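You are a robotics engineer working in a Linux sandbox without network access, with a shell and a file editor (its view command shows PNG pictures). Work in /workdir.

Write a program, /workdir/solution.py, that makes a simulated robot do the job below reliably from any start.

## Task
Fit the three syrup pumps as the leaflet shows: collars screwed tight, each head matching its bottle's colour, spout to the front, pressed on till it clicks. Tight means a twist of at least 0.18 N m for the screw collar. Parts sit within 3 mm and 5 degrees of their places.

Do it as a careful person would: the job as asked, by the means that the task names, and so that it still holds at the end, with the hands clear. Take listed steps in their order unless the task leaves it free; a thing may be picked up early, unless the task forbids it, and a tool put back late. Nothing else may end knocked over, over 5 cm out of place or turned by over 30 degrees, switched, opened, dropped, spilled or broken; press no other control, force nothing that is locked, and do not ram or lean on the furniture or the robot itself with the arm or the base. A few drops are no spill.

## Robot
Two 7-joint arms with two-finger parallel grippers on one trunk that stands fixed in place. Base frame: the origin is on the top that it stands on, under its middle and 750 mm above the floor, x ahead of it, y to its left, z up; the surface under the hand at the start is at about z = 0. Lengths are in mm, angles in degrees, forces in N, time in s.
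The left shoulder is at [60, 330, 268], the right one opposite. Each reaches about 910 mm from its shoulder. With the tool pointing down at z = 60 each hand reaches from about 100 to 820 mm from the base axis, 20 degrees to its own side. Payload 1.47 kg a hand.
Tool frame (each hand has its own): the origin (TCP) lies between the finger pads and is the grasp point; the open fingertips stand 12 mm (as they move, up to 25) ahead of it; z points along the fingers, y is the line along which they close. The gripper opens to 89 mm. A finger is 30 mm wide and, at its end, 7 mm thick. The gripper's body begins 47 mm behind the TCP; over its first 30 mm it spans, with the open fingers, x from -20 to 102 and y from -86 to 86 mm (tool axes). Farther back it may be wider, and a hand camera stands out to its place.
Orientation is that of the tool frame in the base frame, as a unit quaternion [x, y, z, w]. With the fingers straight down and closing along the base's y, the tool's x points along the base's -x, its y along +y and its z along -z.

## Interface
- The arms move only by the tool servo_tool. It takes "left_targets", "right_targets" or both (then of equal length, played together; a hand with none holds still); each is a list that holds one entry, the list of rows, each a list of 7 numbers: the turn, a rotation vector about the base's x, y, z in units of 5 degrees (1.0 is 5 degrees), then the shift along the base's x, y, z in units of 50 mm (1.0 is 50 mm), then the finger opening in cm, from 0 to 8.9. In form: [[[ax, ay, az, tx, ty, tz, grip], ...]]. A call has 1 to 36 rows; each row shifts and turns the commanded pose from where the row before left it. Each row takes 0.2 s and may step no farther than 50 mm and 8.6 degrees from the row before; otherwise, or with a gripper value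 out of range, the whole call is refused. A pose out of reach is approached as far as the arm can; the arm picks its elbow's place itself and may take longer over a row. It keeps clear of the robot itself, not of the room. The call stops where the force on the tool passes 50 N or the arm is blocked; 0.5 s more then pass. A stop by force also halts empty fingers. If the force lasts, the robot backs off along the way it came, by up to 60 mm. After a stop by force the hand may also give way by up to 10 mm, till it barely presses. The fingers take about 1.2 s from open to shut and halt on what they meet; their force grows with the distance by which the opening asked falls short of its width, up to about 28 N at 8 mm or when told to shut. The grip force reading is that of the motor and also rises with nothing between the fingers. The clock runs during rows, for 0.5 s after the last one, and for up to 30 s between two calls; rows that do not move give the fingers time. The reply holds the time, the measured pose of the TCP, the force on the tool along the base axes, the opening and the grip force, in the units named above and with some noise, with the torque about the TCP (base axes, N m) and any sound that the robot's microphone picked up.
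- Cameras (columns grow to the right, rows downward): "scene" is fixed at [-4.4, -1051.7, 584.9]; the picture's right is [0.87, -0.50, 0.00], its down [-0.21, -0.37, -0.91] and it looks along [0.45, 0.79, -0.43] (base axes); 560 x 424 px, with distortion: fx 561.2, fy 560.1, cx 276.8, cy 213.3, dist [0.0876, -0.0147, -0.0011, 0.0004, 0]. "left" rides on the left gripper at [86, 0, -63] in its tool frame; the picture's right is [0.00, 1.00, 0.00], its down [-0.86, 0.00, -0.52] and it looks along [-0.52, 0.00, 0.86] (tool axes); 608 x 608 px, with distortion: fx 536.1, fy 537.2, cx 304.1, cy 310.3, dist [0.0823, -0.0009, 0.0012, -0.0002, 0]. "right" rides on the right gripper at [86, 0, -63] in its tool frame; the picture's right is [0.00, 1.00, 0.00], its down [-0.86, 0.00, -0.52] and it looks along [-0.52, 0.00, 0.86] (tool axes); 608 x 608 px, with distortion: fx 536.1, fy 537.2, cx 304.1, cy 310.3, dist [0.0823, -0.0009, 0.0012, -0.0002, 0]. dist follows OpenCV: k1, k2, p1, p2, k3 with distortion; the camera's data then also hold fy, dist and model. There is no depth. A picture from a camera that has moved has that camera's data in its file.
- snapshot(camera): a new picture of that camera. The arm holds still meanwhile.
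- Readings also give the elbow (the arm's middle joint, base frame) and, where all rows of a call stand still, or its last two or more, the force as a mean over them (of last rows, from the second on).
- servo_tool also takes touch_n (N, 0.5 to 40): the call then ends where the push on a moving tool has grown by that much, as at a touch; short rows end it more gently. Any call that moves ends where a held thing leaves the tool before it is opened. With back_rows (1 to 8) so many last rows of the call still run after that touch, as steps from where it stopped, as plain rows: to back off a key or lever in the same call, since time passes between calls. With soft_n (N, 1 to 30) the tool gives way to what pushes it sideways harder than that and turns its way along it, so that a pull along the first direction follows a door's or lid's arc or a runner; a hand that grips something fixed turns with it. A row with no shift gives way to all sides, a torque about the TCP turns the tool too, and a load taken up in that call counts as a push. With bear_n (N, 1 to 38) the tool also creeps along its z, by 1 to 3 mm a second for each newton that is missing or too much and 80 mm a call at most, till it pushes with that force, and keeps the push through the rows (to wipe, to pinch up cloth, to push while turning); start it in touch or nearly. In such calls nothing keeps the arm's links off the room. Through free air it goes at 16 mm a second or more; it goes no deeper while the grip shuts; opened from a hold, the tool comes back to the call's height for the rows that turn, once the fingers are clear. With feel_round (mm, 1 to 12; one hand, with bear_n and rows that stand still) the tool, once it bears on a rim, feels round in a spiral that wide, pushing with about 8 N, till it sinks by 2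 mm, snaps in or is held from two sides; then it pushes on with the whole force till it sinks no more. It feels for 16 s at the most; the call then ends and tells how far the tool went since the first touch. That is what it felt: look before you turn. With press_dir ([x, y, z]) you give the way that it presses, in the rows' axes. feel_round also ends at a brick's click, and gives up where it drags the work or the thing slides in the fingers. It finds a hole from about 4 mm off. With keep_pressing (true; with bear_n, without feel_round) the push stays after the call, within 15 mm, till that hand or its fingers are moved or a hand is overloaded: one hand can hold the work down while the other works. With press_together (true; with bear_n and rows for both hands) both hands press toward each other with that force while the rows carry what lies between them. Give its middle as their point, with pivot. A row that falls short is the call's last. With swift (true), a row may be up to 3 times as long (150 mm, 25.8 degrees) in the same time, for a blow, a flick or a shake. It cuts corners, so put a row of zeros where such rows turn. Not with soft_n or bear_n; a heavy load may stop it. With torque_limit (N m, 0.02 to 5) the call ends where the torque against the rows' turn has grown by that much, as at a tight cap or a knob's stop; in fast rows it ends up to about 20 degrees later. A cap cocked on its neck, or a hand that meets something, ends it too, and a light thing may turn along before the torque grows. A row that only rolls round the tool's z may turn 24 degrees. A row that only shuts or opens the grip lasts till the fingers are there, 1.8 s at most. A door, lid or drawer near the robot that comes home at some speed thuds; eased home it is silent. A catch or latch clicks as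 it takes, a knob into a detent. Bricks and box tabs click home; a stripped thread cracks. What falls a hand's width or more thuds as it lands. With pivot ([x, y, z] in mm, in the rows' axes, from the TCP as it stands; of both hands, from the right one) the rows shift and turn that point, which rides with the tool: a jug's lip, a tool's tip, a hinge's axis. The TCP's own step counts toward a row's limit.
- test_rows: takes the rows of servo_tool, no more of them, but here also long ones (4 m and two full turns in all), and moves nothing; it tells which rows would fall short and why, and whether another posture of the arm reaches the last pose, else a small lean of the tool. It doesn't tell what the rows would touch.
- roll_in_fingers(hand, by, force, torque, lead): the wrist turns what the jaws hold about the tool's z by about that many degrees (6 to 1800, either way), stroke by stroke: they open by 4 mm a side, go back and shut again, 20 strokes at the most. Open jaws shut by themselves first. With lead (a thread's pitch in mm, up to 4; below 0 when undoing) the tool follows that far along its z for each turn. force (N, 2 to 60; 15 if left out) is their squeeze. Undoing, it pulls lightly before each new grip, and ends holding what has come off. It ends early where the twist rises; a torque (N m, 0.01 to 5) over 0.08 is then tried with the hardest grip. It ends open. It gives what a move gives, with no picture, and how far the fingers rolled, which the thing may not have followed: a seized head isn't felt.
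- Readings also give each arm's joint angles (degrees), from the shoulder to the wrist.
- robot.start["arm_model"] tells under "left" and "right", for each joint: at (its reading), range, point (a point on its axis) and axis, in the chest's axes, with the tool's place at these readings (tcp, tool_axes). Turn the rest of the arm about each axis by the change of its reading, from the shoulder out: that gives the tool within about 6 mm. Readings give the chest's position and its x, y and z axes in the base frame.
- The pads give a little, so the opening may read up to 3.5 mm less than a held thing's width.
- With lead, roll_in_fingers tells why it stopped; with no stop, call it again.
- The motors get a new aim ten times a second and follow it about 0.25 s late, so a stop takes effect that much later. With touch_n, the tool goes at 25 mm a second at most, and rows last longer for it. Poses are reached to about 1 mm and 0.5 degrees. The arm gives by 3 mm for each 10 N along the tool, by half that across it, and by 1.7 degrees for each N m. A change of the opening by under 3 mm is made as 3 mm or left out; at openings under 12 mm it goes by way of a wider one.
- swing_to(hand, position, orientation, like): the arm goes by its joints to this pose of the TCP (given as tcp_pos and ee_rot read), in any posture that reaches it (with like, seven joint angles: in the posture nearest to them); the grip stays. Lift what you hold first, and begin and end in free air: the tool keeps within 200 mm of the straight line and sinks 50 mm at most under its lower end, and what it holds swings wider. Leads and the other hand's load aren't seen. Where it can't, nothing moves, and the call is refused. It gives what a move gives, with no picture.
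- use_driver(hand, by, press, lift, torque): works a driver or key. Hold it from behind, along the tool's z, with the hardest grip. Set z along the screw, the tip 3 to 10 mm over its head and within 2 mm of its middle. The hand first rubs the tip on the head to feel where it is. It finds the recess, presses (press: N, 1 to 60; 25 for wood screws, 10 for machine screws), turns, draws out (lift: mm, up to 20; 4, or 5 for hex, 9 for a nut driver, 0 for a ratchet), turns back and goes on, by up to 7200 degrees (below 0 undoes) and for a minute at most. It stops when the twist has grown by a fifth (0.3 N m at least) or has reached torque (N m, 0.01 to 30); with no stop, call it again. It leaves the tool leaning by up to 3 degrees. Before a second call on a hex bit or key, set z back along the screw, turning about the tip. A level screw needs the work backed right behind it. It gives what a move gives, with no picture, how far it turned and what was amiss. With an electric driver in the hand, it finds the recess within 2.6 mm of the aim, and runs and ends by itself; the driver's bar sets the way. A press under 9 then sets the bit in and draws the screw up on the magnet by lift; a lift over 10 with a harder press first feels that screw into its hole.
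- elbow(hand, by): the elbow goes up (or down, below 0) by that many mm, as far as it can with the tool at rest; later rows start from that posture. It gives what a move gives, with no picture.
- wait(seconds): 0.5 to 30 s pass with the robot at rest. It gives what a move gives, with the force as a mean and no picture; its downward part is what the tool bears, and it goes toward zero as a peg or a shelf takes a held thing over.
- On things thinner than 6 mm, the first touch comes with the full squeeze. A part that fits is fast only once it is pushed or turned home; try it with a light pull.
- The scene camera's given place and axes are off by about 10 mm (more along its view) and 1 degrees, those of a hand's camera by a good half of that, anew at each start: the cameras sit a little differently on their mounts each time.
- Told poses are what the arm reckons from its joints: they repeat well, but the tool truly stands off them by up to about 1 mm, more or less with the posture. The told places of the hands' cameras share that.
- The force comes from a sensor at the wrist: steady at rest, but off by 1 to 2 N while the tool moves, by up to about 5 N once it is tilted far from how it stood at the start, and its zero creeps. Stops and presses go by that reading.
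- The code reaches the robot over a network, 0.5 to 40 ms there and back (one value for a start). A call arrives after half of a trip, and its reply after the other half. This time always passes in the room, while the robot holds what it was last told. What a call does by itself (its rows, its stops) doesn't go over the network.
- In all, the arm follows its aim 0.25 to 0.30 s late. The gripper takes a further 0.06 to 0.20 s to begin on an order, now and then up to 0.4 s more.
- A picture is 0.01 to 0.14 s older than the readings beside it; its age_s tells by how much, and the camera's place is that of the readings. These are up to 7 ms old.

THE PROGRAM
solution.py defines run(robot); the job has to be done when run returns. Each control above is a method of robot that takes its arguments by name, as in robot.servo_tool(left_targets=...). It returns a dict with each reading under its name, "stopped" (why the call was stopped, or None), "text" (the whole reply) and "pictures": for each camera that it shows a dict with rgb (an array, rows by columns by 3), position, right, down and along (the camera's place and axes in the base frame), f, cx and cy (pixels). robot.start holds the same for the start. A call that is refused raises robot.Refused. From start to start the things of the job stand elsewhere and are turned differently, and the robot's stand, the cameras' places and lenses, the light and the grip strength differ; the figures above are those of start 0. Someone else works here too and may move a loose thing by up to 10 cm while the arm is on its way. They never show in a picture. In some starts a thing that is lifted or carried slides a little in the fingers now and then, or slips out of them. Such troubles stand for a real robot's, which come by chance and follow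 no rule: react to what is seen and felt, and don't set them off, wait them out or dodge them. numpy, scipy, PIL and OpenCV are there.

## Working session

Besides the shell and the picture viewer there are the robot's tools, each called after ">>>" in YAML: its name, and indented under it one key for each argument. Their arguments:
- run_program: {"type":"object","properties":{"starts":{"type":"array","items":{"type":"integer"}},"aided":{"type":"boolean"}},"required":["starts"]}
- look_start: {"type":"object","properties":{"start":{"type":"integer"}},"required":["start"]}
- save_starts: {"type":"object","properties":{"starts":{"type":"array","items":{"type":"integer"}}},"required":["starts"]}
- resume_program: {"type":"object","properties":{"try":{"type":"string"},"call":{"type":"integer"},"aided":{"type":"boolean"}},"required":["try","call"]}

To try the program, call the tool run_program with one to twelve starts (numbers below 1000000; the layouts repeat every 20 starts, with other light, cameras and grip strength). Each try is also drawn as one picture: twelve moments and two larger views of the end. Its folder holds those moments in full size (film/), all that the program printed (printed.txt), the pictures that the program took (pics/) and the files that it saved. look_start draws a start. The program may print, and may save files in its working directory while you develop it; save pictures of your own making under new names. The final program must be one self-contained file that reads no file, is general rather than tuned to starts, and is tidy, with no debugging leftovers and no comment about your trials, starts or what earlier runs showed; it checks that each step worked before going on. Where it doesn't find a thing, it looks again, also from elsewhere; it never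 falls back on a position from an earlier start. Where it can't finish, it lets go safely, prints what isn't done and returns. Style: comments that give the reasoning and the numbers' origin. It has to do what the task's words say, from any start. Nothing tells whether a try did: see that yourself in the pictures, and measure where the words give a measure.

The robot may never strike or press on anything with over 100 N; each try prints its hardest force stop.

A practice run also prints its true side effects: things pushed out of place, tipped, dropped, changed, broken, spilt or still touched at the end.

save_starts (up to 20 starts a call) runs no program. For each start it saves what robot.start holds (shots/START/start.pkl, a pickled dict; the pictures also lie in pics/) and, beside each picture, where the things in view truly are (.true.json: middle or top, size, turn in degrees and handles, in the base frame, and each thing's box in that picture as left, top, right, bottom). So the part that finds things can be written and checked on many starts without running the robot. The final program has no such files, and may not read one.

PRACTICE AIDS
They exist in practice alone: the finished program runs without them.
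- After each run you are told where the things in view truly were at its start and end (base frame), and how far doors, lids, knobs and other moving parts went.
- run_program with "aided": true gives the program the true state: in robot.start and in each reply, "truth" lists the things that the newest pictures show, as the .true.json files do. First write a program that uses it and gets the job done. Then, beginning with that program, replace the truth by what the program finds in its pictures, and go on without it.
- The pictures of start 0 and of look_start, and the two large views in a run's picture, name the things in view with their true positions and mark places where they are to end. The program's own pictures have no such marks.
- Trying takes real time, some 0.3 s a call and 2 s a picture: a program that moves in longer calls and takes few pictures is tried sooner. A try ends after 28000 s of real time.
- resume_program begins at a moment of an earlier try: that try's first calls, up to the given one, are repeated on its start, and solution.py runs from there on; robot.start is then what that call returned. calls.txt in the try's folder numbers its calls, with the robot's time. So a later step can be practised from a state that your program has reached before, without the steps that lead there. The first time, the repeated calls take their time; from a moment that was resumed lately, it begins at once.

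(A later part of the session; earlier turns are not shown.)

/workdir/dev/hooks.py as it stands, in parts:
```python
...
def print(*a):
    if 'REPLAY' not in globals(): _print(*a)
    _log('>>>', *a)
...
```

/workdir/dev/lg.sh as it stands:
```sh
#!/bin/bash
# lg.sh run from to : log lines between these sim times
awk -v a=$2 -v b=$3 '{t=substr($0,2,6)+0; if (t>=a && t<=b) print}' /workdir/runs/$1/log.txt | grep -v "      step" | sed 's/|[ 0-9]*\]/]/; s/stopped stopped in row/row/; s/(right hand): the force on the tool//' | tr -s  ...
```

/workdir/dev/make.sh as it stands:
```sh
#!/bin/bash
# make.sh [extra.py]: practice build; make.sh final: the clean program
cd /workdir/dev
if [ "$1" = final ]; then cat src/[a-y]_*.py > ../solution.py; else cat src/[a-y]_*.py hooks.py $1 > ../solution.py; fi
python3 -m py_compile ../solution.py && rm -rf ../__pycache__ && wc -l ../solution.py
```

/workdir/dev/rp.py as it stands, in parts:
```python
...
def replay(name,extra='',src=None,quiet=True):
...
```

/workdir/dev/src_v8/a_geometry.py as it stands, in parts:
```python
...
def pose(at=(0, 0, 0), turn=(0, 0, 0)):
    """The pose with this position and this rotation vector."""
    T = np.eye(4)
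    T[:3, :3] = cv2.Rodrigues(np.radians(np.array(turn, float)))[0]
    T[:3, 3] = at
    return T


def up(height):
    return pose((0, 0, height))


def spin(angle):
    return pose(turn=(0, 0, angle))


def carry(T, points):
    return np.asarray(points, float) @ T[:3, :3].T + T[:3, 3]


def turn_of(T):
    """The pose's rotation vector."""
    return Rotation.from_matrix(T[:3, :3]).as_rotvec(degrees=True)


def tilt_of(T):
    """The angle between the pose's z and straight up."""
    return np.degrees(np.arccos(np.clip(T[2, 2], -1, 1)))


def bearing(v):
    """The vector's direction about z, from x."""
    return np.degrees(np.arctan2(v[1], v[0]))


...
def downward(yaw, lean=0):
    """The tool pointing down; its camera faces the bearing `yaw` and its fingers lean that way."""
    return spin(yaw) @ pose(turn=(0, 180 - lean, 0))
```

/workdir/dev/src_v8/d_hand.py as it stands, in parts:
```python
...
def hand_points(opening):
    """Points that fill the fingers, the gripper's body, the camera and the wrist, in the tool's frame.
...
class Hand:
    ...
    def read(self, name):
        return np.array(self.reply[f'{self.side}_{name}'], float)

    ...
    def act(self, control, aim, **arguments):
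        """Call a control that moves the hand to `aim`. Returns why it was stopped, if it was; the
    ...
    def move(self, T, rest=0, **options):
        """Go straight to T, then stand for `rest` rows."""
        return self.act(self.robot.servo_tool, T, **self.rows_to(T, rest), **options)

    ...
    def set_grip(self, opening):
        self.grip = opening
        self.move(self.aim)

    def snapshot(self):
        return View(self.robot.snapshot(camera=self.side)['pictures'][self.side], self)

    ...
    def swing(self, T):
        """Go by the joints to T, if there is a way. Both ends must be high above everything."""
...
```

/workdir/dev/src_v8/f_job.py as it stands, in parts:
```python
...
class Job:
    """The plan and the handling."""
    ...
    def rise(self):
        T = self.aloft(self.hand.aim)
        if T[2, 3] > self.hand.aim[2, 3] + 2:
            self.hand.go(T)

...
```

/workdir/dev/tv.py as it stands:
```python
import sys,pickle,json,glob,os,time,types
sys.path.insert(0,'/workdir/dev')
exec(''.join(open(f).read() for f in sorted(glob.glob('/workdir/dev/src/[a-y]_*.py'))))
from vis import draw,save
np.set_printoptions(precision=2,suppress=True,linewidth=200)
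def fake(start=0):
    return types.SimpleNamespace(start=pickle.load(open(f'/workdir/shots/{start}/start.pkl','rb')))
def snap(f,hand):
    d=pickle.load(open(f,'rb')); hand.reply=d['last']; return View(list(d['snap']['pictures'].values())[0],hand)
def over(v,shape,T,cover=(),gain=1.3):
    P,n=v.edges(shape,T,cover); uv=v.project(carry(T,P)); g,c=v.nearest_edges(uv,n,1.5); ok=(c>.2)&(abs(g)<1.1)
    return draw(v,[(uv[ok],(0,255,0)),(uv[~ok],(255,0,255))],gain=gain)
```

```bash
cd /workdir/dev; grep -n ">>>" ../runs/032_start213/log.txt; ./lg.sh 032_start213 1000 1900 250 | grep -v "pic \|locate\[conf\|locate\[spot_\|track_rack" | head -120
```

```text
314:[1076.9| 1811] >>> Green bottle: the part slipped out of the fingers.
331:[1153.7| 1910] >>> Green bottle: the head is not as it was seen.
379:[1298.2| 2086] >>> Green bottle: the head had to be laid down elsewhere first.
423:[1416.1| 2231] >>> Green bottle: the head cannot be brought to its bottle in this grip.
469:[1558.9| 2402] >>> Green bottle: the part slipped out of the fingers.
[1001.2] EXAMINE head 1 off [-0.52 -0.16 5.12] [-0.1 -1.97 1.52] 0.79 rack yaw -90.0 | true [340.0, -103.0, 192.0] yaw -90.0 tilt 2
[1005.2] grip 0 -> 0.0
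[1011.6] call 479 servo_tool heard None row 1 changed [358.5, -102.6, 228.8] [-1.1, -0.1, 1.1] w 0.0 
[1024.2] call 488 servo_tool heard snap stopped None [357.7, -102.5, 223.3] [-1.8, -1.8, 20.4] w 0.0 
[1024.2] press: 48 [ 357.7 -102.5 223.3] F [-1.07 -1.82 19.84] snap
[1041.8] EXAMINE head 1 off [ 0.34 -0.28 0.41] [0.14 0.08 1.85] 0.79 rack yaw -90.0 | true [340.0, -103.0, 186.0] yaw -90.0 tilt 1
[1061.2] locate[reach] moved [0.24 0.37 0.03] [-0.05 -0.19 0.06] support 0.83
[1065.0] locate[reach] moved [-0.25 0.06 -0.4 ] [-0.11 -0.11 0. ] support 0.8
[1068.0] grip 0 -> 27.6
[1071.5] locate[check_hold] moved [ 0.02 0.02 -0.2 ] [ 0.01 0.18 -0.25] support 0.72
[1071.5] PICKED head 2 [ 404.69 -327.84 33.76] tilt 0.3 yaw -120.6 s 0.85 n 3 w 27.6 tool z [-0.01 -0.01 -1. ] [ -3.1 -11.5 3.8 152.2 0.5 39.6 140.8]
[1076.9] call 516 swing_to heard thud stopped stopped (right hand): the held thing left the tool; the comm [397.5, -288.7, 280.3] [-0.7, 0.6, 0.9] w 0.0 
[1076.9] >>> Green bottle: the part slipped out of the fingers.
[1108.4] SURVEY rack [ 358.95 -102.57 143.04] [ 0.24 -0.19 -90.05] fitted [3, 3, 2]
[1108.4] head 2 [ 365.86 -263.41 34.68] tilt 0.0 yaw -172.5 s 0.61 n 1
[1153.7] locate[reach] moved [2.76 0.54 0.01] [-0.13 0.45 6.25] support 0.32
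[1153.7] >>> Green bottle: the head is not as it was seen.
[1217.3] SURVEY rack [ 358.99 -102.59 143.23] [ 0.34 -0.28 -90.06] fitted [3, 3, 2]
[1217.3] head 2 [ 364.43 -260.59 8.25] tilt 179.0 yaw -173.9 s 0.86 n 0
[1262.2] locate[reach] moved [-0.36 -0.68 -0.29] [ 0.29 -0.73 0.53] support 0.84
[1266.0] locate[reach] moved [-0.09 0.07 0.21] [ 0.07 -0.11 0.02] support 0.83
[1269.1] grip 0 -> 21.6
[1272.5] locate[check_hold] moved [-0.21 -0.37 0.2 ] [ 0.05 -0.25 -0.75] support 0.76
[1272.5] PICKED head 2 [ 364.94 -261.15 8.32] tilt 179.8 yaw -174.4 s 0.86 n 0 w 21.6 tool z [ 0.06 0.77 -0.64] [ -22.4 -6.1 2.3 154.6 55.4 64.4 -145.9]
[1275.0] REFUSED swing_to it found no way there; nothing moved
[1293.4] call 608 servo_tool heard None row 9 changed [182.0, -100.3, 38.0] [-0.1, 0.1, 0.3] w 21.6 
[1298.2] SET DOWN
[1298.2] >>> Green bottle: the head had to be laid down elsewhere first.
[1362.6] SURVEY rack [ 359.02 -102.59 143.06] [ 0.32 -0.23 -90.05] fitted [3, 3, 2]
[1362.6] head 2 [ 217.32 -105.99 23.12] tilt 81.6 yaw -92.6 s 0.78 n 0
[1405.7] locate[reach] moved [ 0.53 0.24 -0.25] [1.14 0.98 0.26] support 0.78
[1409.6] locate[reach] moved [-0.12 -0.35 -0.39] [ 3.62 -0.74 0.29] support 0.76
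[1412.6] grip 0 -> 22.4
[1416.1] locate[check_hold] moved [-1.06 0.3 0.77] [-0.02 -3.61 -2.8 ] support 0.71
[1416.1] PICKED head 2 [ 216.65 -106.35 23.06] tilt 77.0 yaw -92.8 s 0.78 n 0 w 22.4 tool z [ 0.23 -0.01 -0.97] [ 61.5 -34.3 8.3 172.9 -12.8 37.3 83.9]
[1416.1] >>> Green bottle: the head cannot be brought to its bottle in this grip.
[1432.1] call 673 servo_tool heard None row 9 passed [184.8, -103.2, 37.3] [0.5, -0.1, 0.7] w 22.0 
[1437.0] SET DOWN
[1502.6] SURVEY rack [ 359.03 -102.49 143. ] [ 0.35 -0.24 -90.04] fitted [3, 3, 2]
[1502.6] head 2 [ 213.48 -104.25 22.02] tilt 81.7 yaw -89.0 s 0.79 n 0
[1545.4] locate[reach] moved [ 0.07 -0.25 0.04] [ 0.79 0.27 -0.5 ] support 0.82
[1549.2] locate[reach] moved [-0.05 -0.68 0.31] [-0.01 0.07 0.36] support 0.74
[1552.0] grip 0 -> 21.6
[1553.9] call 732 servo_tool heard None row 2 (right hand): the held thing left the tool; [184.5, -104.3, 69.6] [-0.2, 0.0, 0.7] w 0.0 
[1558.9] >>> Green bottle: the part slipped out of the fingers.
[1621.3] SURVEY rack [ 358.99 -102.61 143.15] [ 0.27 -0.27 -90.03] fitted [3, 3, 2]
[1621.3] head 2 [ 204.85 -108.05 23.02] tilt 81.7 yaw -99.7 s 0.80 n 0
[1664.6] locate[reach] moved [ 0.31 0.37 -0.01] [ 0.96 0.26 -0.47] support 0.78
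[1668.5] locate[reach] moved [ 0.09 0.03 -0.11] [ 0.46 -0.25 -0.3 ] support 0.73
[1671.3] grip 0 -> 21.6
[1674.8] locate[check_hold] moved [-0.67 -0.13 -0.15] [-0.1 -1.16 -1.34] support 0.75
[1674.8] PICKED head 2 [ 204.75 -108.34 22.53] tilt 80.3 yaw -99.8 s 0.80 n 0 w 21.6 tool z [ 0.16 -0.05 -0.99] [ 66.3 -31.9 4.4 170. -11. 41.9 89.9]
[1677.8] REFUSED swing_to it found no way there; nothing moved
[1690.5] locate[check_hold] moved [-0.3 -0.01 -0.22] [0.01 0.05 0.09] support 0.79
[1693.9] locate[check_hold] moved [-0.05 -0.02 -0.04] [ 0.02 0.03 -0.01] support 0.79
[1697.5] lined up 2 off [ 0.04 0.06 16.45] [-0.03 0.12 -0.11] tool z [-0.08 1. 0.01]
[1698.7] call 807 servo_tool heard None row 1 changed [361.3, -215.8, 179.0] [-3.2, 1.3, 1.8] w 21.2 
[1707.0] press: 15 [ 361.2 -215.7 173.7] F [-0.19 0.54 15.98] 
[1733.2] EXAMINE head 2 off [-1.17 1.26 5.12] [ 0.31 -3.41 -162.54] 0.77 rack yaw -90.0 | true [377.0, -193.0, 192.0] yaw 108.0 tilt 3
[1743.7] locate[reach] moved [-0.36 0.19 -0.03] [ 0.3 -0.69 0.8 ] support 0.77
[1747.6] locate[reach] moved [-0.25 -0.22 -0.58] [ 0.27 -0.42 0.23] support 0.74
[1750.6] grip 0 -> 27.6
[1758.3] TURNED 2 70.0
[1771.7] EXAMINE head 2 off [-0.91 1.3 5.89] [ -1.74 -2.11 -108.13] 0.77 rack yaw -90.0 | true [360.0, -180.0, 193.0] yaw 178.0 tilt 3
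[1785.3] locate[reach] moved [ 0.2 0.1 -0.28] [ 0.07 -0.16 5.14] support 0.6
[1789.2] locate[reach] moved [ 0.28 -0.19 -0.51] [ 0.06 0.27 11.55] support 0.77
[1792.4] grip 0 -> 27.6
[1800.1] TURNED 2 70.0
[1810.7] EXAMINE head 2 off [-1.25 1.32 5.78] [ -2.24 -0.83 -21.61] 0.75 rack yaw -90.1 | true [342.0, -191.0, 193.0] yaw -112.0 tilt 3
[1822.5] locate[reach] moved [ 0.4 -0.04 -0.36] [-0.19 0.51 0.24] support 0.78
[1826.4] locate[reach] moved [ 0.14 0.03 -0.16] [-0.35 0.36 -0.18] support 0.78
[1829.4] grip 0 -> 27.6
[1835.7] TURNED 2 21.6
[1846.7] EXAMINE head 2 off [-1.23 1.21 6.16] [-2.34 -0.66 0.67] 0.8 rack yaw -90.0 | true [341.0, -198.0, 192.0] yaw -91.0 tilt 3
[1851.0] grip 0 -> 0.0
[1857.4] call 909 servo_tool heard None row 1 changed [358.4, -196.7, 230.1] [-0.2, 0.2, 0.7] w 0.0 
[1874.1] call 921 servo_tool heard snap stopped None [357.7, -196.5, 223.4] [-2.8, -0.6, 29.1] w 0.0 
[1874.1] press: 48 [ 357.7 -196.5 223.4] F [-2.8 -0.69 28.42] snap
[1891.7] EXAMINE head 2 off [-0.89 0.18 -0.29] [-0.12 0.44 0.95] 0.78 rack yaw -90.1 | true [341.0, -198.0, 186.0] yaw -91.0 tilt 1
[1891.7] END
```

View /workdir/runs/032_start213/film.png

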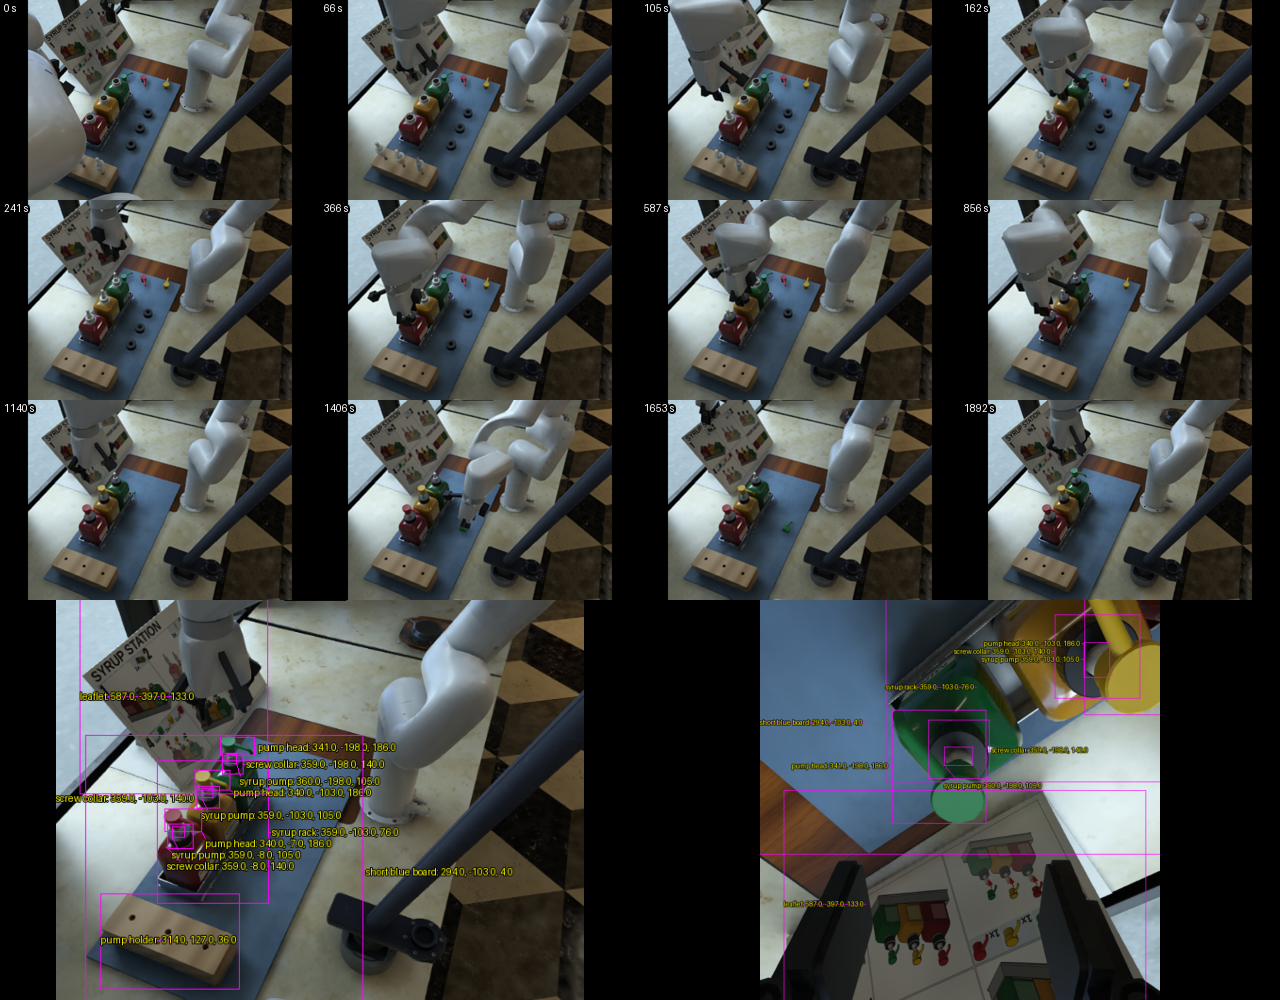

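```bash
cd /workdir/dev; cat rv.py | head -40; python3 - <<'EOF'
import pickle,glob
L=pickle.loads(b''.join(open(f,'rb').read() for f in sorted(glob.glob('/workdir/runs/032_start213/replay.*'))))
n=0
for name,kw,rep in L[1:]:
    if isinstance(rep,str): continue
    n+=1
    if 668<=n<=676 or n in (608,):
        k={a:(b if 'targets' not in a else (len(b[0]),[round(x,2) for x in b[0][0]])) for a,b in kw.items()}
        print(n,name,k); print('   ',rep['text'][:900].replace('\n',' | ') if n in(608,673) else (rep.get('right_tcp_pos'),rep.get('right_contact_force'),rep.get('clock')))
EOF
```

```text
exec(open('/workdir/dev/tv.py').read())
import re
class Run:
    def __init__(s,name):
        s.name=name; s.log=pickle.loads(b''.join(open(f,'rb').read() for f in sorted(glob.glob(f'/workdir/runs/{name}/replay.*'))))
        s.text=open([f for f in glob.glob(f'/workdir/runs/{name}/**/*.txt',recursive=True) if f.endswith('log.txt')].__add__([f'/workdir/runs/{name}/printed.txt'])[0]).read()
        start=s.dec(s.log[0][2]); s.job=Job(types.SimpleNamespace(start=start)); s.hand=s.job.hand
        m=re.findall(r'calibrate \S+ \[(.*?)\] \[(.*?)\]',s.text)
        if m: s.hand.mount=s.hand.told_mount@pose(*[[float(x) for x in a.split()] for a in m[-1]])
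        s.pics=[None]; last=start
        for name,kw,rep in s.log[1:]:
            if name=='snapshot': s.pics.append((last,rep))
            elif isinstance(rep,dict) and 'right_tcp_pos' in rep: last=rep
        m=re.findall(r'SURVEY rack \[(.*?)\] \[(.*?)\]',s.text)
        s.racks=[pose(*[[float(x) for x in a.split()] for a in q]) for q in m]
    def dec(s,rep):
        rep=dict(rep); rep['pictures']={k:{**v,'rgb':cv2.imdecode(v['rgb'],1)} for k,v in rep['pictures'].items()}; return rep
    def view(s,n):
        last,rep=s.pics[n]; s.hand.reply=last
        v=View(s.dec(rep)['pictures']['right'],s.hand); v.truth=rep.get('truth'); return v
608 servo_tool {'right_targets': (9, [0.0, -0.0, -0.0, 0.0, 0.0, -0.58, 0.0]), 'touch_n': 5}
    clock: 1293.4 | left_tcp_pos: [249.9, 545.0, 399.7] | left_ee_rot: [1.0, 0.0, 0.0, 0.0] | left_contact_force: [0.0, 0.2, 0.4] | left_moment: [-0.03, -0.01, 0.01] | left_gripper_width: 88.8 | left_grip_force: 0.1 | left_joint angles: [14.4, -48.4, -33.7, 117.7, -25.3, 104.1, -16.0] | left_elbow: [-116.9, 405.9, 494.8] | right_tcp_pos: [182.0, -100.3, 38.0] | right_ee_rot: [0.001, 0.952, -0.001, 0.307] | right_contact_force: [-0.1, 0.1, 0.3] | right_moment: [-0.01, 0.01, -0.02] | right_gripper_width: 21.6 | right_grip_force: 27.7 | right_joint angles: [78.0, -11.8, 3.7, 170.6, -68.9, 37.6, -35.9] | right_elbow: [55.0, -338.1, 566.0] | right joints allow a turn about the tool's z of: [210.0, -140.0] | chest position: [0.2, -0.1, 267.9] | chest axes: [[1.0, 0.0, 0.0], [0.0, 1.0, 0.0], [0.0, 0.0, 1.0]] | stopped in row 9 (right hand): the force on the tool changed by as much as was asked; the commanded pose now lies on the row's li
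668 snapshot {'camera': 'right'}
    (None, None, None)
669 test_rows {'right_targets': (7, [-0.0, 0.0, 0.0, 0.0, 0.0, 0.54, 0.0])}
    (None, None, None)
670 servo_tool {'right_targets': (9, [-0.0, 0.0, 0.0, 0.0, 0.0, 0.54, 0.0])}
    ([185.9, -103.4, 283.8], [0.1, 0.0, 0.7], 1419.0)
671 swing_to {'hand': 'right', 'position': [184.46910401345482, -104.58542642620846, 286.8114134579316], 'like': [74.8657908501348, -52.861612763073616, 0.0, 150.81588033936575, -16.042749265509872, 76.13946305161436, 83.01431723388345], 'orientation': [0.9882841050568217, -0.0439726069657296, 0.14421041391763498, -0.02375487416044948]}
    ([184.2, -104.8, 286.8], [0.2, -0.1, 0.6], 1419.9)
672 servo_tool {'right_targets': (2, [0.0, -0.0, 0.0, 0.0, 0.0, 0.0, 0.0])}
    ([184.2, -104.8, 286.7], [0.2, 0.0, 0.5], 1420.9)
673 servo_tool {'right_targets': (9, [0.0, -0.0, 0.0, 0.0, 0.0, -0.59, 0.0]), 'touch_n': 5}
    clock: 1432.1 | left_tcp_pos: [249.8, 545.1, 399.7] | left_ee_rot: [1.0, 0.0, 0.0, 0.0] | left_contact_force: [-0.3, 0.4, 0.4] | left_moment: [-0.06, -0.05, 0.0] | left_gripper_width: 88.8 | left_grip_force: 0.0 | left_joint angles: [14.4, -48.4, -33.7, 117.7, -25.3, 104.1, -16.0] | left_elbow: [-117.0, 404.9, 495.0] | right_tcp_pos: [184.8, -103.2, 37.3] | right_ee_rot: [0.988, -0.044, 0.145, -0.02] | right_contact_force: [0.5, -0.1, 0.7] | right_moment: [-0.01, 0.07, 0.0] | right_gripper_width: 22.0 | right_grip_force: 28.3 | right_joint angles: [50.2, -19.0, 16.2, 176.1, -34.5, 16.7, 103.7] | right_elbow: [18.0, -357.0, 561.0] | right joints allow a turn about the tool's z of: [70.0, -300.0] | chest position: [0.2, -0.1, 267.9] | chest axes: [[1.0, 0.0, 0.0], [0.0, 1.0, 0.0], [0.0, 0.0, 1.0]] | stops so far: 1, the hardest at 159 N | stopped in row 9 (right hand): the force on the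 tool passed its limit at 159 N (the readings 
674 servo_tool {'right_targets': (1, [-0.0, -0.0, -0.0, 0.0, 0.0, 0.0, 3.4])}
    ([184.4, -103.3, 40.0], [0.1, 0.1, 0.5], 1433.3)
675 test_rows {'right_targets': (3, [0.02, -0.01, 0.0, -0.13, -0.01, 0.43, 3.4])}
    (None, None, None)
676 servo_tool {'right_targets': (5, [0.02, -0.01, 0.0, -0.13, -0.01, 0.43, 3.4]), 'touch_n': 5}
    ([165.8, -105.0, 104.4], [0.2, 0.1, 0.6], 1437.0)
```

```bash
cd /workdir/dev; cat > t35.py <<'EOF'
# all force stops in logged runs
import pickle,glob,sys,os,re
for d in sorted(glob.glob('/workdir/runs/*')):
    fs=sorted(glob.glob(d+'/replay.*'))
    if not fs or not os.path.exists(d+'/log.txt') or 'passed' not in open(d+'/log.txt').read(): continue
    L=pickle.loads(b''.join(open(f,'rb').read() for f in fs)); n=0
    for name,kw,rep in L[1:]:
        if isinstance(rep,str): continue
        n+=1
        if rep.get('stopped') and 'passed' in rep['stopped']:
            k={a:(b if 'targets' not in a else (len(b[0]),[round(x,3) for x in b[0][0]])) for a,b in kw.items()}
            print(os.path.basename(d),n,name,k,rep.get('right_tcp_pos'),rep.get('heard'),'\n     ',rep['stopped'][:600] if len(sys.argv)>1 else re.findall(r'at (\d+) N',rep['stopped']))
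EOF
python3 t35.py x
```

```text
019_start103 421 servo_tool {'right_targets': (4, [-0.0, -0.0, 0.0, -0.009, -0.01, -0.04, 0.0])} [375.9, 44.3, 223.1] snap 
      stopped in row 2 (right hand): the force on the tool passed its limit at 50 N (the readings are from after the stop); the commanded pose is now the measured one
019_start115 503 servo_tool {'right_targets': (4, [0.0, -0.0, -0.0, -0.006, -0.006, -0.04, 0.0])} [444.8, -5.8, 220.8] snap 
      stopped in row 2 (right hand): the force on the tool passed its limit at 50 N (the readings are from after the stop); the commanded pose is now the measured one
022_start45 626 servo_tool {'right_targets': (4, [-0.0, -0.0, 0.0, -0.008, -0.009, -0.04, 0.0])} [361.2, 0.4, 223.3] snap 
      stopped in row 3 (right hand): the force on the tool passed its limit at 50 N (the readings are from after the stop); the commanded pose is now the measured one
023_start118 935 servo_tool {'right_targets': (4, [-0.0, 0.0, -0.0, -0.009, -0.007, -0.04, 0.0])} [367.0, -109.2, 222.9] snap 
      stopped in row 2 (right hand): the force on the tool passed its limit at 50 N (the readings are from after the stop); the commanded pose is now the measured one
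023_start47 963 servo_tool {'right_targets': (4, [-0.0, -0.0, 0.0, -0.011, -0.002, -0.04, 0.0])} [372.0, -225.7, 223.5] snap 
      stopped in row 3 (right hand): the force on the tool passed its limit at 50 N (the readings are from after the stop); the commanded pose is now the measured one
023_start48 915 servo_tool {'right_targets': (4, [0.0, -0.0, -0.0, -0.008, -0.007, -0.04, 0.0])} [380.8, -100.2, 223.1] snap 
      stopped in row 3 (right hand): the force on the tool passed its limit at 50 N (the readings are from after the stop); the commanded pose is now the measured one
025_start56 909 servo_tool {'right_targets': (4, [0.0, -0.0, 0.0, -0.011, -0.0, -0.04, 0.0])} [388.5, -274.7, 223.2] snap 
      stopped in row 3 (right hand): the force on the tool passed its limit at 50 N (the readings are from after the stop); the commanded pose is now the measured one
032_start211 413 servo_tool {'right_targets': (4, [0.0, 0.0, 0.0, -0.008, -0.006, -0.04, 0.0])} [540.2, -46.2, 217.0] snap 
      stopped in row 2 (right hand): the force on the tool passed its limit at 50 N (the readings are from after the stop); the commanded pose is now the measured one
032_start213 673 servo_tool {'right_targets': (9, [0.0, -0.0, 0.0, 0.0, 0.0, -0.586, 0.0]), 'touch_n': 5} [184.8, -103.2, 37.3] None 
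      stopped in row 9 (right hand): the force on the tool passed its limit at 159 N (the readings are from after the stop); the commanded pose is now the measured one
032_start214 616 servo_tool {'right_targets': (4, [-0.0, 0.0, -0.0, -0.008, -0.009, -0.04, 0.0])} [353.9, -27.3, 223.0] snap 
      stopped in row 3 (right hand): the force on the tool passed its limit at 52 N (the readings are from after the stop); the commanded pose is now the measured one
032_start219 509 servo_tool {'right_targets': (4, [-0.0, 0.0, 0.0, -0.006, -0.004, -0.04, 0.0])} [470.7, -115.7, 220.8] snap 
      stopped in row 3 (right hand): the force on the tool passed its limit at 50 N (the readings are from after the stop); the commanded pose is now the measured one
```

```bash
cd /workdir/dev; cat > x_probe.py <<'EOF'

def _run(robot):
    job = Job(robot); hand = job.hand
    job.idle.swing(pose((250, 545, 400)) @ downward(180))
    hand.set_grip(22)
    R0 = pose(turn=Rotation.from_quat([0.9882841050568217, -0.0439726069657296, 0.14421041391763498, -0.02375487416044948]).as_rotvec(degrees=True))
    b0 = bearing(np.array([184.5, -104.6]) - hand.shoulder[:2])
    def trial(radius, R, step, b=-55):
        at = hand.shoulder[:2] + radius * np.array([np.cos(np.radians(b)), np.sin(np.radians(b))])
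        T = pose((*at, 287)) @ spin(b - b0) @ R
        job.rise()
        if not hand.swing(T): print('no swing', radius); return
        lowest = carry(T, hand_points(22))[:, 2].min()
        if step < 30:
            hand.move(up(-lowest + 12) @ T, touch_n=5, rest=1)
            n = int(17 / step)
            hand.act(robot.servo_tool, None, right_targets=[[[0, 0, 0, 0, 0, -step / 50, 2.2]] * n], touch_n=5)
        else:
            hand.move(up(-lowest - 15) @ T, touch_n=5)
        print(radius, 'lean %.0f' % (180 - tilt_of(T)), 'step', step, 'low %.1f' % carry(hand.tool, hand_points(22))[:, 2].min(), hand.read('joint angles'), hand.force, str(hand.reply['stopped'])[:90])
        hand.move(up(40) @ hand.tool)
    for radius, R, step in ((258, R0, 30), (258, R0, 30), (258, R0, 2), (258, R0, 1), (275, R0, 30), (300, R0, 30), (300, downward(30), 30), (258, downward(30), 30), (380, downward(30), 30), (380, R0, 30), (200, downward(b0, -25), 30), (258, R0, 30)):
        try: trial(radius, R, step)
        except Trouble as t: print(radius, t)
EOF
./make.sh x_probe.py; python3 - <<'EOF'
import pickle,numpy as np
s=pickle.load(open('/workdir/shots/13/start.pkl','rb')); print(s['arm_model']['right']['range'])
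EOF
```

```text
1667 ../solution.py
[[-175.0, 175.0], [-116.0, 118.0], [-175.0, 175.0], [-3.0, 181.0], [-175.0, 175.0], [-95.0, 178.0], [-175.0, 175.0]]
```

>>> run_program:
  starts: [13]
  aided: true

```text
start 13: the program ran to its end; ended at 206 s after 69 calls; force stops 0; side effects: none; picture: runs/033_start13/film.png
truly, at the start (base frame, mm): syrup rack middle [359.0, -103.0, 76.0], turned -90.0 degrees; syrup pump middle [244.0, 127.0, 92.0], turned -90.0 degrees; syrup pump middle [314.0, 127.0, 92.0], turned -90.0 degrees; syrup pump middle [384.0, 127.0, 92.0], turned -90.0 degrees; screw collar middle [219.0, -23.0, 18.0], turned -90.0 degrees; pump head middle [306.0, -342.0, 21.0], turned -147.0 degrees; screw collar middle [219.0, -103.0, 18.0], turned -90.0 degrees; pump head middle [205.0, -374.0, 21.0], turned 9.0 degrees; screw collar middle [219.0, -183.0, 18.0], turned -90.0 degrees; pump head middle [395.0, -345.0, 21.0], turned -30.0 degrees; pump holder middle [314.0, 127.0, 36.0], turned -90.0 degrees; short blue board middle [294.0, -103.0, 4.0], turned -90.0 degrees; leaflet middle [587.0, -397.0, 133.0], turned -91.0 degrees
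truly, at the end (base frame, mm): syrup rack middle [359.0, -103.0, 76.0], turned -90.0 degrees; syrup pump middle [384.0, 127.0, 92.0], turned -90.0 degrees; screw collar middle [219.0, -23.0, 18.0], turned -90.0 degrees; screw collar middle [219.0, -103.0, 18.0], turned -90.0 degrees; screw collar middle [219.0, -183.0, 18.0], turned -90.0 degrees; pump head middle [395.0, -345.0, 21.0], turned -30.0 degrees; leaflet middle [587.0, -397.0, 133.0], turned -91.0 degrees
258 lean 17 step 30 low 0.2 [-66.6 -15.9  14.2 175.4 -43.6  14.9 110.3] [-1.4  2.2  4.5] stopped in row 10 (right hand): the force on the tool changed by as much as was asked; the
258 lean 17 step 30 low 0.3 [-66.9 -15.9  14.5 175.4 -43.4  14.8 110.2] [-0.9  2.5  4.5] stopped in row 10 (right hand): the force on the tool changed by as much as was asked; the
258 lean 17 step 2 low 0.3 [-67.2 -15.9  14.7 175.4 -43.7  14.7 110.5] [-0.9  0.9  1.6] stopped in row 8 (right hand): the force on the tool changed by as much as was asked; the 
258 lean 17 step 1 low 0.3 [-67.3 -16.1  14.8 175.6 -43.8  14.5 110.6] [-0.6  0.5  0.8] stopped in row 14 (right hand): the force on the tool changed by as much as was asked; the
275 lean 17 step 30 low 0.2 [-66.3 -11.9  12.7 171.6 -47.7  15.4 113.2] [-0.8  1.9  3.3] stopped in row 10 (right hand): the force on the tool changed by as much as was asked; the
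300 lean 17 step 30 low 0.1 [-64.9  -7.   10.6 166.6 -50.3  16.4 114.9] [-1.3  2.   3.4] stopped in row 10 (right hand): the force on the tool changed by as much as was asked; the
300 lean 0 step 30 low 0.4 [ -49.1   -4.5   -6.3  163.4   -1.6   21.  -147.6] [-0.3  0.6  0.7] stopped in row 10 (right hand): the force on the tool changed by as much as was asked; the
258 lean 0 step 30 low 0.3 [ -49.5  -12.3   -6.9  171.6   -4.3   20.7 -145.8] [-0.2  0.4  1. ] stopped in row 10 (right hand): the force on the tool changed by as much as was asked; the
380 lean 0 step 30 low 0.5 [ -49.2    7.8   -5.6  147.6    1.6   24.6 -149.8] [-0.4  0.3  0.5] stopped in row 10 (right hand): the force on the tool changed by as much as was asked; the
380 lean 17 step 30 low 0.3 [-53.6   5.4  -0.4 151.6 -46.8  18.9 111.1] [-0.7  1.1  0.9] stopped in row 10 (right hand): the force on the tool changed by as much as was asked; the
no swing 200
258 lean 17 step 30 low 0.2 [-66.4 -15.7  13.8 175.3 -43.6  14.9 110.1] [-2.2  1.8  4.9] stopped in row 10 (right hand): the force on the tool changed by as much as was asked; the
```

```bash
cd /workdir/dev; cat > ../solution.py <<'EOF'
import numpy as np
def run(robot):
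    def show(tag, r): print(tag, r['clock'], r['right_tcp_pos'], r['right_contact_force'], r['right_moment'], r['right_gripper_width'], r['right_joint angles'], str(r['stopped'])[:100], r.get('heard'))
    def head(r): print([t for t in r['truth'] if 'head' in t['name'] and t['centre'][0] < 300])
    head(robot.snapshot(camera='right'))
    r = robot.servo_tool(right_targets=[[[0, 0, 0, 0, 0, -0.586, 0]] * 9], touch_n=5); show('fast', r)
    head(robot.snapshot(camera='right')); robot.snapshot(camera='scene')
    show('wait', robot.wait(seconds=1))
    for i in range(4):
        r = robot.servo_tool(right_targets=[[[0, 0, 0, 0, 0, 0.586, 0]] * 1 + [[0] * 7] * 2]); show('up', r)
        r = robot.servo_tool(right_targets=[[[0, 0, 0, 0, 0, -0.4, 0]] * 2], touch_n=5); show('again', r)
EOF
```

```text
(no output)
```

>>> resume_program:
  try: "032_start213"
  call: 672
  aided: true

```text
start 213: the program ran to its end; ended at 1442 s after 13 calls; force stops 5, the hardest at 222 N; side effects: none; picture: runs/034_start213/film.png
truly, at the start (base frame, mm): syrup rack middle [359.0, -103.0, 76.0], turned -90.0 degrees; syrup pump middle [244.0, 127.0, 92.0], turned -90.0 degrees; syrup pump middle [314.0, 127.0, 92.0], turned -90.0 degrees; syrup pump middle [384.0, 127.0, 92.0], turned -90.0 degrees; screw collar middle [219.0, -23.0, 18.0], turned -90.0 degrees; pump head middle [306.0, -342.0, 21.0], turned -147.0 degrees; screw collar middle [219.0, -103.0, 18.0], turned -90.0 degrees; pump head middle [205.0, -374.0, 21.0], turned 9.0 degrees; screw collar middle [219.0, -183.0, 18.0], turned -90.0 degrees; pump head middle [395.0, -345.0, 21.0], turned -30.0 degrees; pump holder middle [314.0, 127.0, 36.0], turned -90.0 degrees; leaflet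 middle [587.0, -397.0, 133.0], turned -91.0 degrees; short blue board middle [294.0, -103.0, 4.0], turned -90.0 degrees
truly, at the end (base frame, mm): syrup rack middle [359.0, -103.0, 76.0], turned -90.0 degrees; syrup pump middle [359.0, -102.0, 105.0], turned -90.0 degrees; syrup pump middle [360.0, -197.0, 105.0], turned -90.0 degrees; syrup pump middle [359.0, -7.0, 105.0], turned -90.0 degrees; screw collar middle [359.0, -103.0, 140.0], turned -100.0 degrees; pump head middle [340.0, -7.0, 186.0], turned -90.0 degrees; screw collar middle [359.0, -8.0, 140.0], turned -98.0 degrees; pump head middle [340.0, -103.0, 186.0], turned -89.0 degrees; screw collar middle [359.0, -198.0, 140.0], turned -40.0 degrees; pump head middle [309.0, -300.0, 17.0], turned -92.0 degrees; short blue board middle [294.0, -103.0, 4.0], turned -90.0 degrees; pump holder middle [314.0, 127.0, 36.0], turned -90.0 degrees
[]
fast 1426.6 [184.5, -102.9, 36.2] [0.1, 0.3, 1.4] [-0.01, 0.05, -0.01] 0.0 [49.2, -18.8, 16.9, 176.3, -35.4, 15.7, 104.5] stopped in row 9 (right hand): the force on the tool passed its limit at 189 N (the readings are fro None
[]
wait 1428.2 [184.5, -103.2, 36.2] [0.0, -0.1, 1.3] [0.01, 0.03, 0.0] 0.0 [49.0, -18.9, 17.1, 176.4, -35.6, 15.6, 104.7] None None
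up 1429.4 [184.5, -102.7, 65.5] [0.2, -0.1, 0.5] [0.02, 0.03, 0.0] 0.0 [59.6, -28.5, 10.1, 176.8, -24.9, 25.3, 96.0] None None
again 1431.6 [186.0, -99.4, 36.2] [0.3, 0.2, 1.4] [-0.01, 0.09, 0.0] 0.0 [47.8, -18.0, 18.7, 175.5, -35.4, 15.7, 104.8] stopped in row 2 (right hand): the force on the tool passed its limit at 142 N (the readings are fro None
up 1432.8 [185.5, -99.9, 65.9] [0.1, 0.0, 0.5] [0.0, 0.02, -0.01] 0.0 [58.5, -28.0, 11.3, 176.4, -24.4, 24.7, 95.6] None None
again 1435.0 [186.3, -95.4, 36.2] [-4.3, -4.5, 13.8] [0.12, 0.16, 0.08] 0.0 [46.4, -17.3, 20.3, 174.9, -35.0, 15.3, 104.8] stopped in row 2 (right hand): the force on the tool passed its limit at 222 N (the readings are fro None
up 1436.2 [186.5, -96.1, 65.2] [0.3, 0.1, 0.5] [-0.01, 0.05, -0.01] 0.0 [56.9, -26.8, 13.3, 175.8, -24.1, 23.9, 96.0] None None
again 1438.2 [186.6, -94.2, 36.4] [0.1, 0.3, 1.4] [-0.03, 0.06, -0.01] 0.0 [44.7, -17.3, 22.4, 174.8, -35.2, 15.0, 105.4] stopped in row 2 (right hand): the force on the tool passed its limit at 130 N (the readings are fro None
up 1439.4 [186.5, -93.8, 65.8] [0.2, 0.2, 0.8] [-0.03, 0.06, -0.02] 0.0 [56.2, -26.6, 14.5, 175.5, -23.6, 23.7, 95.9] None None
again 1441.6 [187.6, -90.8, 36.3] [0.4, 0.7, 1.3] [-0.06, 0.08, -0.03] 0.0 [43.2, -16.7, 24.1, 174.2, -35.1, 14.8, 105.6] stopped in row 2 (right hand): the force on the tool passed its limit at 158 N (the readings are fro None
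```

```bash
cd /workdir/dev; ls ../runs | tail -3; cat > x_probe.py <<'EOF'

def _run(robot):
    job = Job(robot); hand = job.hand
    job.idle.swing(pose((250, 545, 400)) @ downward(180))
    hand.set_grip(22)
    def trial(at, R, step, floor=8, tn=5):
        T = pose((*at, 287)) @ R
        if norm(hand.aim[:2, 3] - at) > 5 or norm(turn_of(inv(hand.aim) @ T)) > 5:
            job.rise()
            if not hand.swing(T): print('no swing', at); return
        lowest = carry(T, hand_points(22))[:, 2].min() - floor
        hand.move(up(-lowest + 6) @ T, rest=2)
        n = min(36, int(10 / step) + 1)
        hand.act(robot.servo_tool, None, right_targets=[[[0, 0, 0, 0, 0, -step / 50, 2.2]] * n], touch_n=tn)
        print(at, 'lean %.0f' % (180 - tilt_of(T)), 'step', step, 'low %.1f' % carry(hand.tool, hand_points(22))[:, 2].min(), hand.read('joint angles')[[3, 5]], hand.force, str(hand.reply['stopped'])[:85])
        hand.move(up(20) @ hand.tool)
    R0 = pose(turn=Rotation.from_quat([0.9882841050568217, -0.0439726069657296, 0.14421041391763498, -0.02375487416044948]).as_rotvec(degrees=True))
    for at, R in (((180, -63), R0), ((180, -63), downward(90)), ((175, 50), R0), ((175, 50), downward(90)), ((300, -275), downward(0)), ((300, -275), downward(0, 15))):
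        for step in (5, 5, 2, 1, 0.5):
            try: trial(at, R, step)
            except Trouble as t: print(at, t)
    for step in (5, 2): trial((219, -103), downward(90), step, 28)
    for step in (5, 2): trial((314, 92), downward(90), step, 64) if False else None
EOF
./make.sh x_probe.py
```

```text
032_start223
033_start13
034_start213
1666 ../solution.py
```

>>> run_program:
  starts: [13]
  aided: true

```text
start 13: the program ran to its end; ended at 135 s after 87 calls; force stops 0; side effects: none; picture: runs/035_start13/film.png
truly, at the start (base frame, mm): syrup rack middle [359.0, -103.0, 76.0], turned -90.0 degrees; syrup pump middle [244.0, 127.0, 92.0], turned -90.0 degrees; syrup pump middle [314.0, 127.0, 92.0], turned -90.0 degrees; syrup pump middle [384.0, 127.0, 92.0], turned -90.0 degrees; screw collar middle [219.0, -23.0, 18.0], turned -90.0 degrees; pump head middle [306.0, -342.0, 21.0], turned -147.0 degrees; screw collar middle [219.0, -103.0, 18.0], turned -90.0 degrees; pump head middle [205.0, -374.0, 21.0], turned 9.0 degrees; screw collar middle [219.0, -183.0, 18.0], turned -90.0 degrees; pump head middle [395.0, -345.0, 21.0], turned -30.0 degrees; pump holder middle [314.0, 127.0, 36.0], turned -90.0 degrees; short blue board middle [294.0, -103.0, 4.0], turned -90.0 degrees; leaflet middle [587.0, -397.0, 133.0], turned -91.0 degrees
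truly, at the end (base frame, mm): syrup rack middle [359.0, -103.0, 76.0], turned -90.0 degrees; syrup pump middle [314.0, 127.0, 92.0], turned -90.0 degrees; syrup pump middle [384.0, 127.0, 92.0], turned -90.0 degrees; screw collar middle [219.0, -23.0, 18.0], turned -90.0 degrees; pump head middle [306.0, -342.0, 21.0], turned -147.0 degrees; screw collar middle [219.0, -103.0, 18.0], turned -90.0 degrees; pump head middle [205.0, -374.0, 21.0], turned 9.0 degrees; screw collar middle [219.0, -183.0, 18.0], turned -90.0 degrees; pump head middle [395.0, -345.0, 21.0], turned -30.0 degrees; short blue board middle [294.0, -103.0, 4.0], turned -90.0 degrees; pump holder middle [314.0, 127.0, 36.0], turned -90.0 degrees
l changed by as much as was asked;
(180, -63) lean 0 step 2 low 8.2 [164.9  23. ] [-0.3 -0.1  0.2] stopped in row 5 (right hand): the force on the tool changed by as much as was asked;
(180, -63) lean 0 step 1 low 8.3 [165.   22.9] [-0.1  0.2 -0.5] stopped in row 8 (right hand): the force on the tool changed by as much as was asked;
(180, -63) lean 0 step 0.5 low 8.4 [165.  23.] [-0.2 -0.1 -0.3] stopped in row 14 (right hand): the force on the tool changed by as much as was asked
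(175, 50) lean 17 step 5 low 8.4 [146.7  25.8] [-0.2  0.2 -0.3] stopped in row 3 (right hand): the force on the tool changed by as much as was asked;
(175, 50) lean 17 step 5 low 8.4 [146.4  25.9] [-0.5  0.   0.7] stopped in row 3 (right hand): the force on the tool changed by as much as was asked;
(175, 50) lean 17 step 2 low 8.2 [146.6  25.6] [-0.1 -0.2 -0.1] stopped in row 5 (right hand): the force on the tool changed by as much as was asked;
(175, 50) lean 17 step 1 low 8.5 [146.5  25.8] [-0.2  0.   0.1] stopped in row 9 (right hand): the force on the tool changed by as much as was asked;
(175, 50) lean 17 step 0.5 low 8.2 [146.5  25.9] [ 0.  -0.1  0.1] stopped in row 14 (right hand): the force on the tool changed by as much as was asked
no swing (175, 50)
no swing (175, 50)
no swing (175, 50)
no swing (175, 50)
no swing (175, 50)
no swing (300, -275)
no swing (300, -275)
no swing (300, -275)
no swing (300, -275)
no swing (300, -275)
(300, -275) lean 15 step 5 low 8.4 [177.5  32.3] [-0.6  0.   0.3] stopped in row 3 (right hand): the force on the tool changed by as much as was asked;
(300, -275) lean 15 step 5 low 8.2 [177.7  30.7] [-1.2  0.1  2.2] stopped in row 3 (right hand): the force on the tool changed by as much as was asked;
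(300, -275) lean 15 step 2 low 8.3 [177.8  29.8] [-0.6  0.4  0.8] stopped in row 5 (right hand): the force on the tool changed by as much as was asked;
(300, -275) lean 15 step 1 low 8.5 [177.7  28.8] [-0.7  0.6  1.8] stopped in row 8 (right hand): the force on the tool changed by as much as was asked;
(300, -275) lean 15 step 0.5 low 8.3 [177.5  28. ] [0.1 0.2 0.2] stopped in row 14 (right hand): the force on the tool changed by as much as was asked
(219, -103) lean 0 step 5 low 27.9 [167.6  28.3] [-0.2  0.6  0.6] stopped in row 3 (right hand): the force on the tool changed by as much as was asked;
(219, -103) lean 0 step 2 low 27.8 [167.6  28.3] [-0.2  0.4 -0.1] stopped in row 5 (right hand): the force on the tool changed by as much as was asked;
```

```bash
cd /workdir/dev; cat > x_probe.py <<'EOF'

def _run(robot):
    robot.start = dict(robot.start); robot.start['pictures'] = {s: robot.snapshot(camera=s)['pictures'][s] for s in ('left', 'right')}
    job = Job(robot); hand = job.hand; print('opening', hand.opening)
    def trial(at, R, grip, step, floor=8, tn=5):
        T = pose((*at, 287)) @ R
        if norm(hand.aim[:2, 3] - at) > 15 or norm(turn_of(inv(hand.aim) @ T)) > 5:
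            job.rise()
            if not hand.swing(T): print('no swing', at); return
        if hand.grip != grip: hand.set_grip(grip)
        lowest = carry(T, hand_points(grip))[:, 2].min() - floor
        h = 25 if step > 3 else 5
        hand.move(up(-lowest + h) @ T, rest=2)
        n = min(36, int((h + 8) / step) + 1)
        hand.act(robot.servo_tool, None, right_targets=[[[0, 0, 0, 0, 0, -step / 50, grip / 10]] * n], touch_n=tn)
        st = str(hand.reply['stopped'])
        print(at, 'lean %.0f' % (180 - tilt_of(T)), 'grip', grip, 'step', step, 'low %.1f' % carry(hand.tool, hand_points(grip))[:, 2].min(), hand.force, st[st.find('passed'):][:28] if 'passed' in st else 'ok')
        hand.move(up(20) @ hand.tool)
    R0 = pose(turn=Rotation.from_quat([0.9882841050568217, -0.0439726069657296, 0.14421041391763498, -0.02375487416044948]).as_rotvec(degrees=True))
    for at, R, floor in (((184.5, -104), R0, 8), ((230, -60), R0, 8), ((230, -60), downward(90), 8), ((210, -540), spin(-115) @ R0, 0)):
        for grip, step in ((0, 20), (0, 20), (0, 5), (0, 2), (0, 1), (0, 0.5), (22, 20), (22, 20), (22, 2), (50, 20)):
            try: trial(at, R, grip, step, floor)
            except Trouble as t: print(at, t)
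EOF
./make.sh x_probe.py
```

```text
1666 ../solution.py
```

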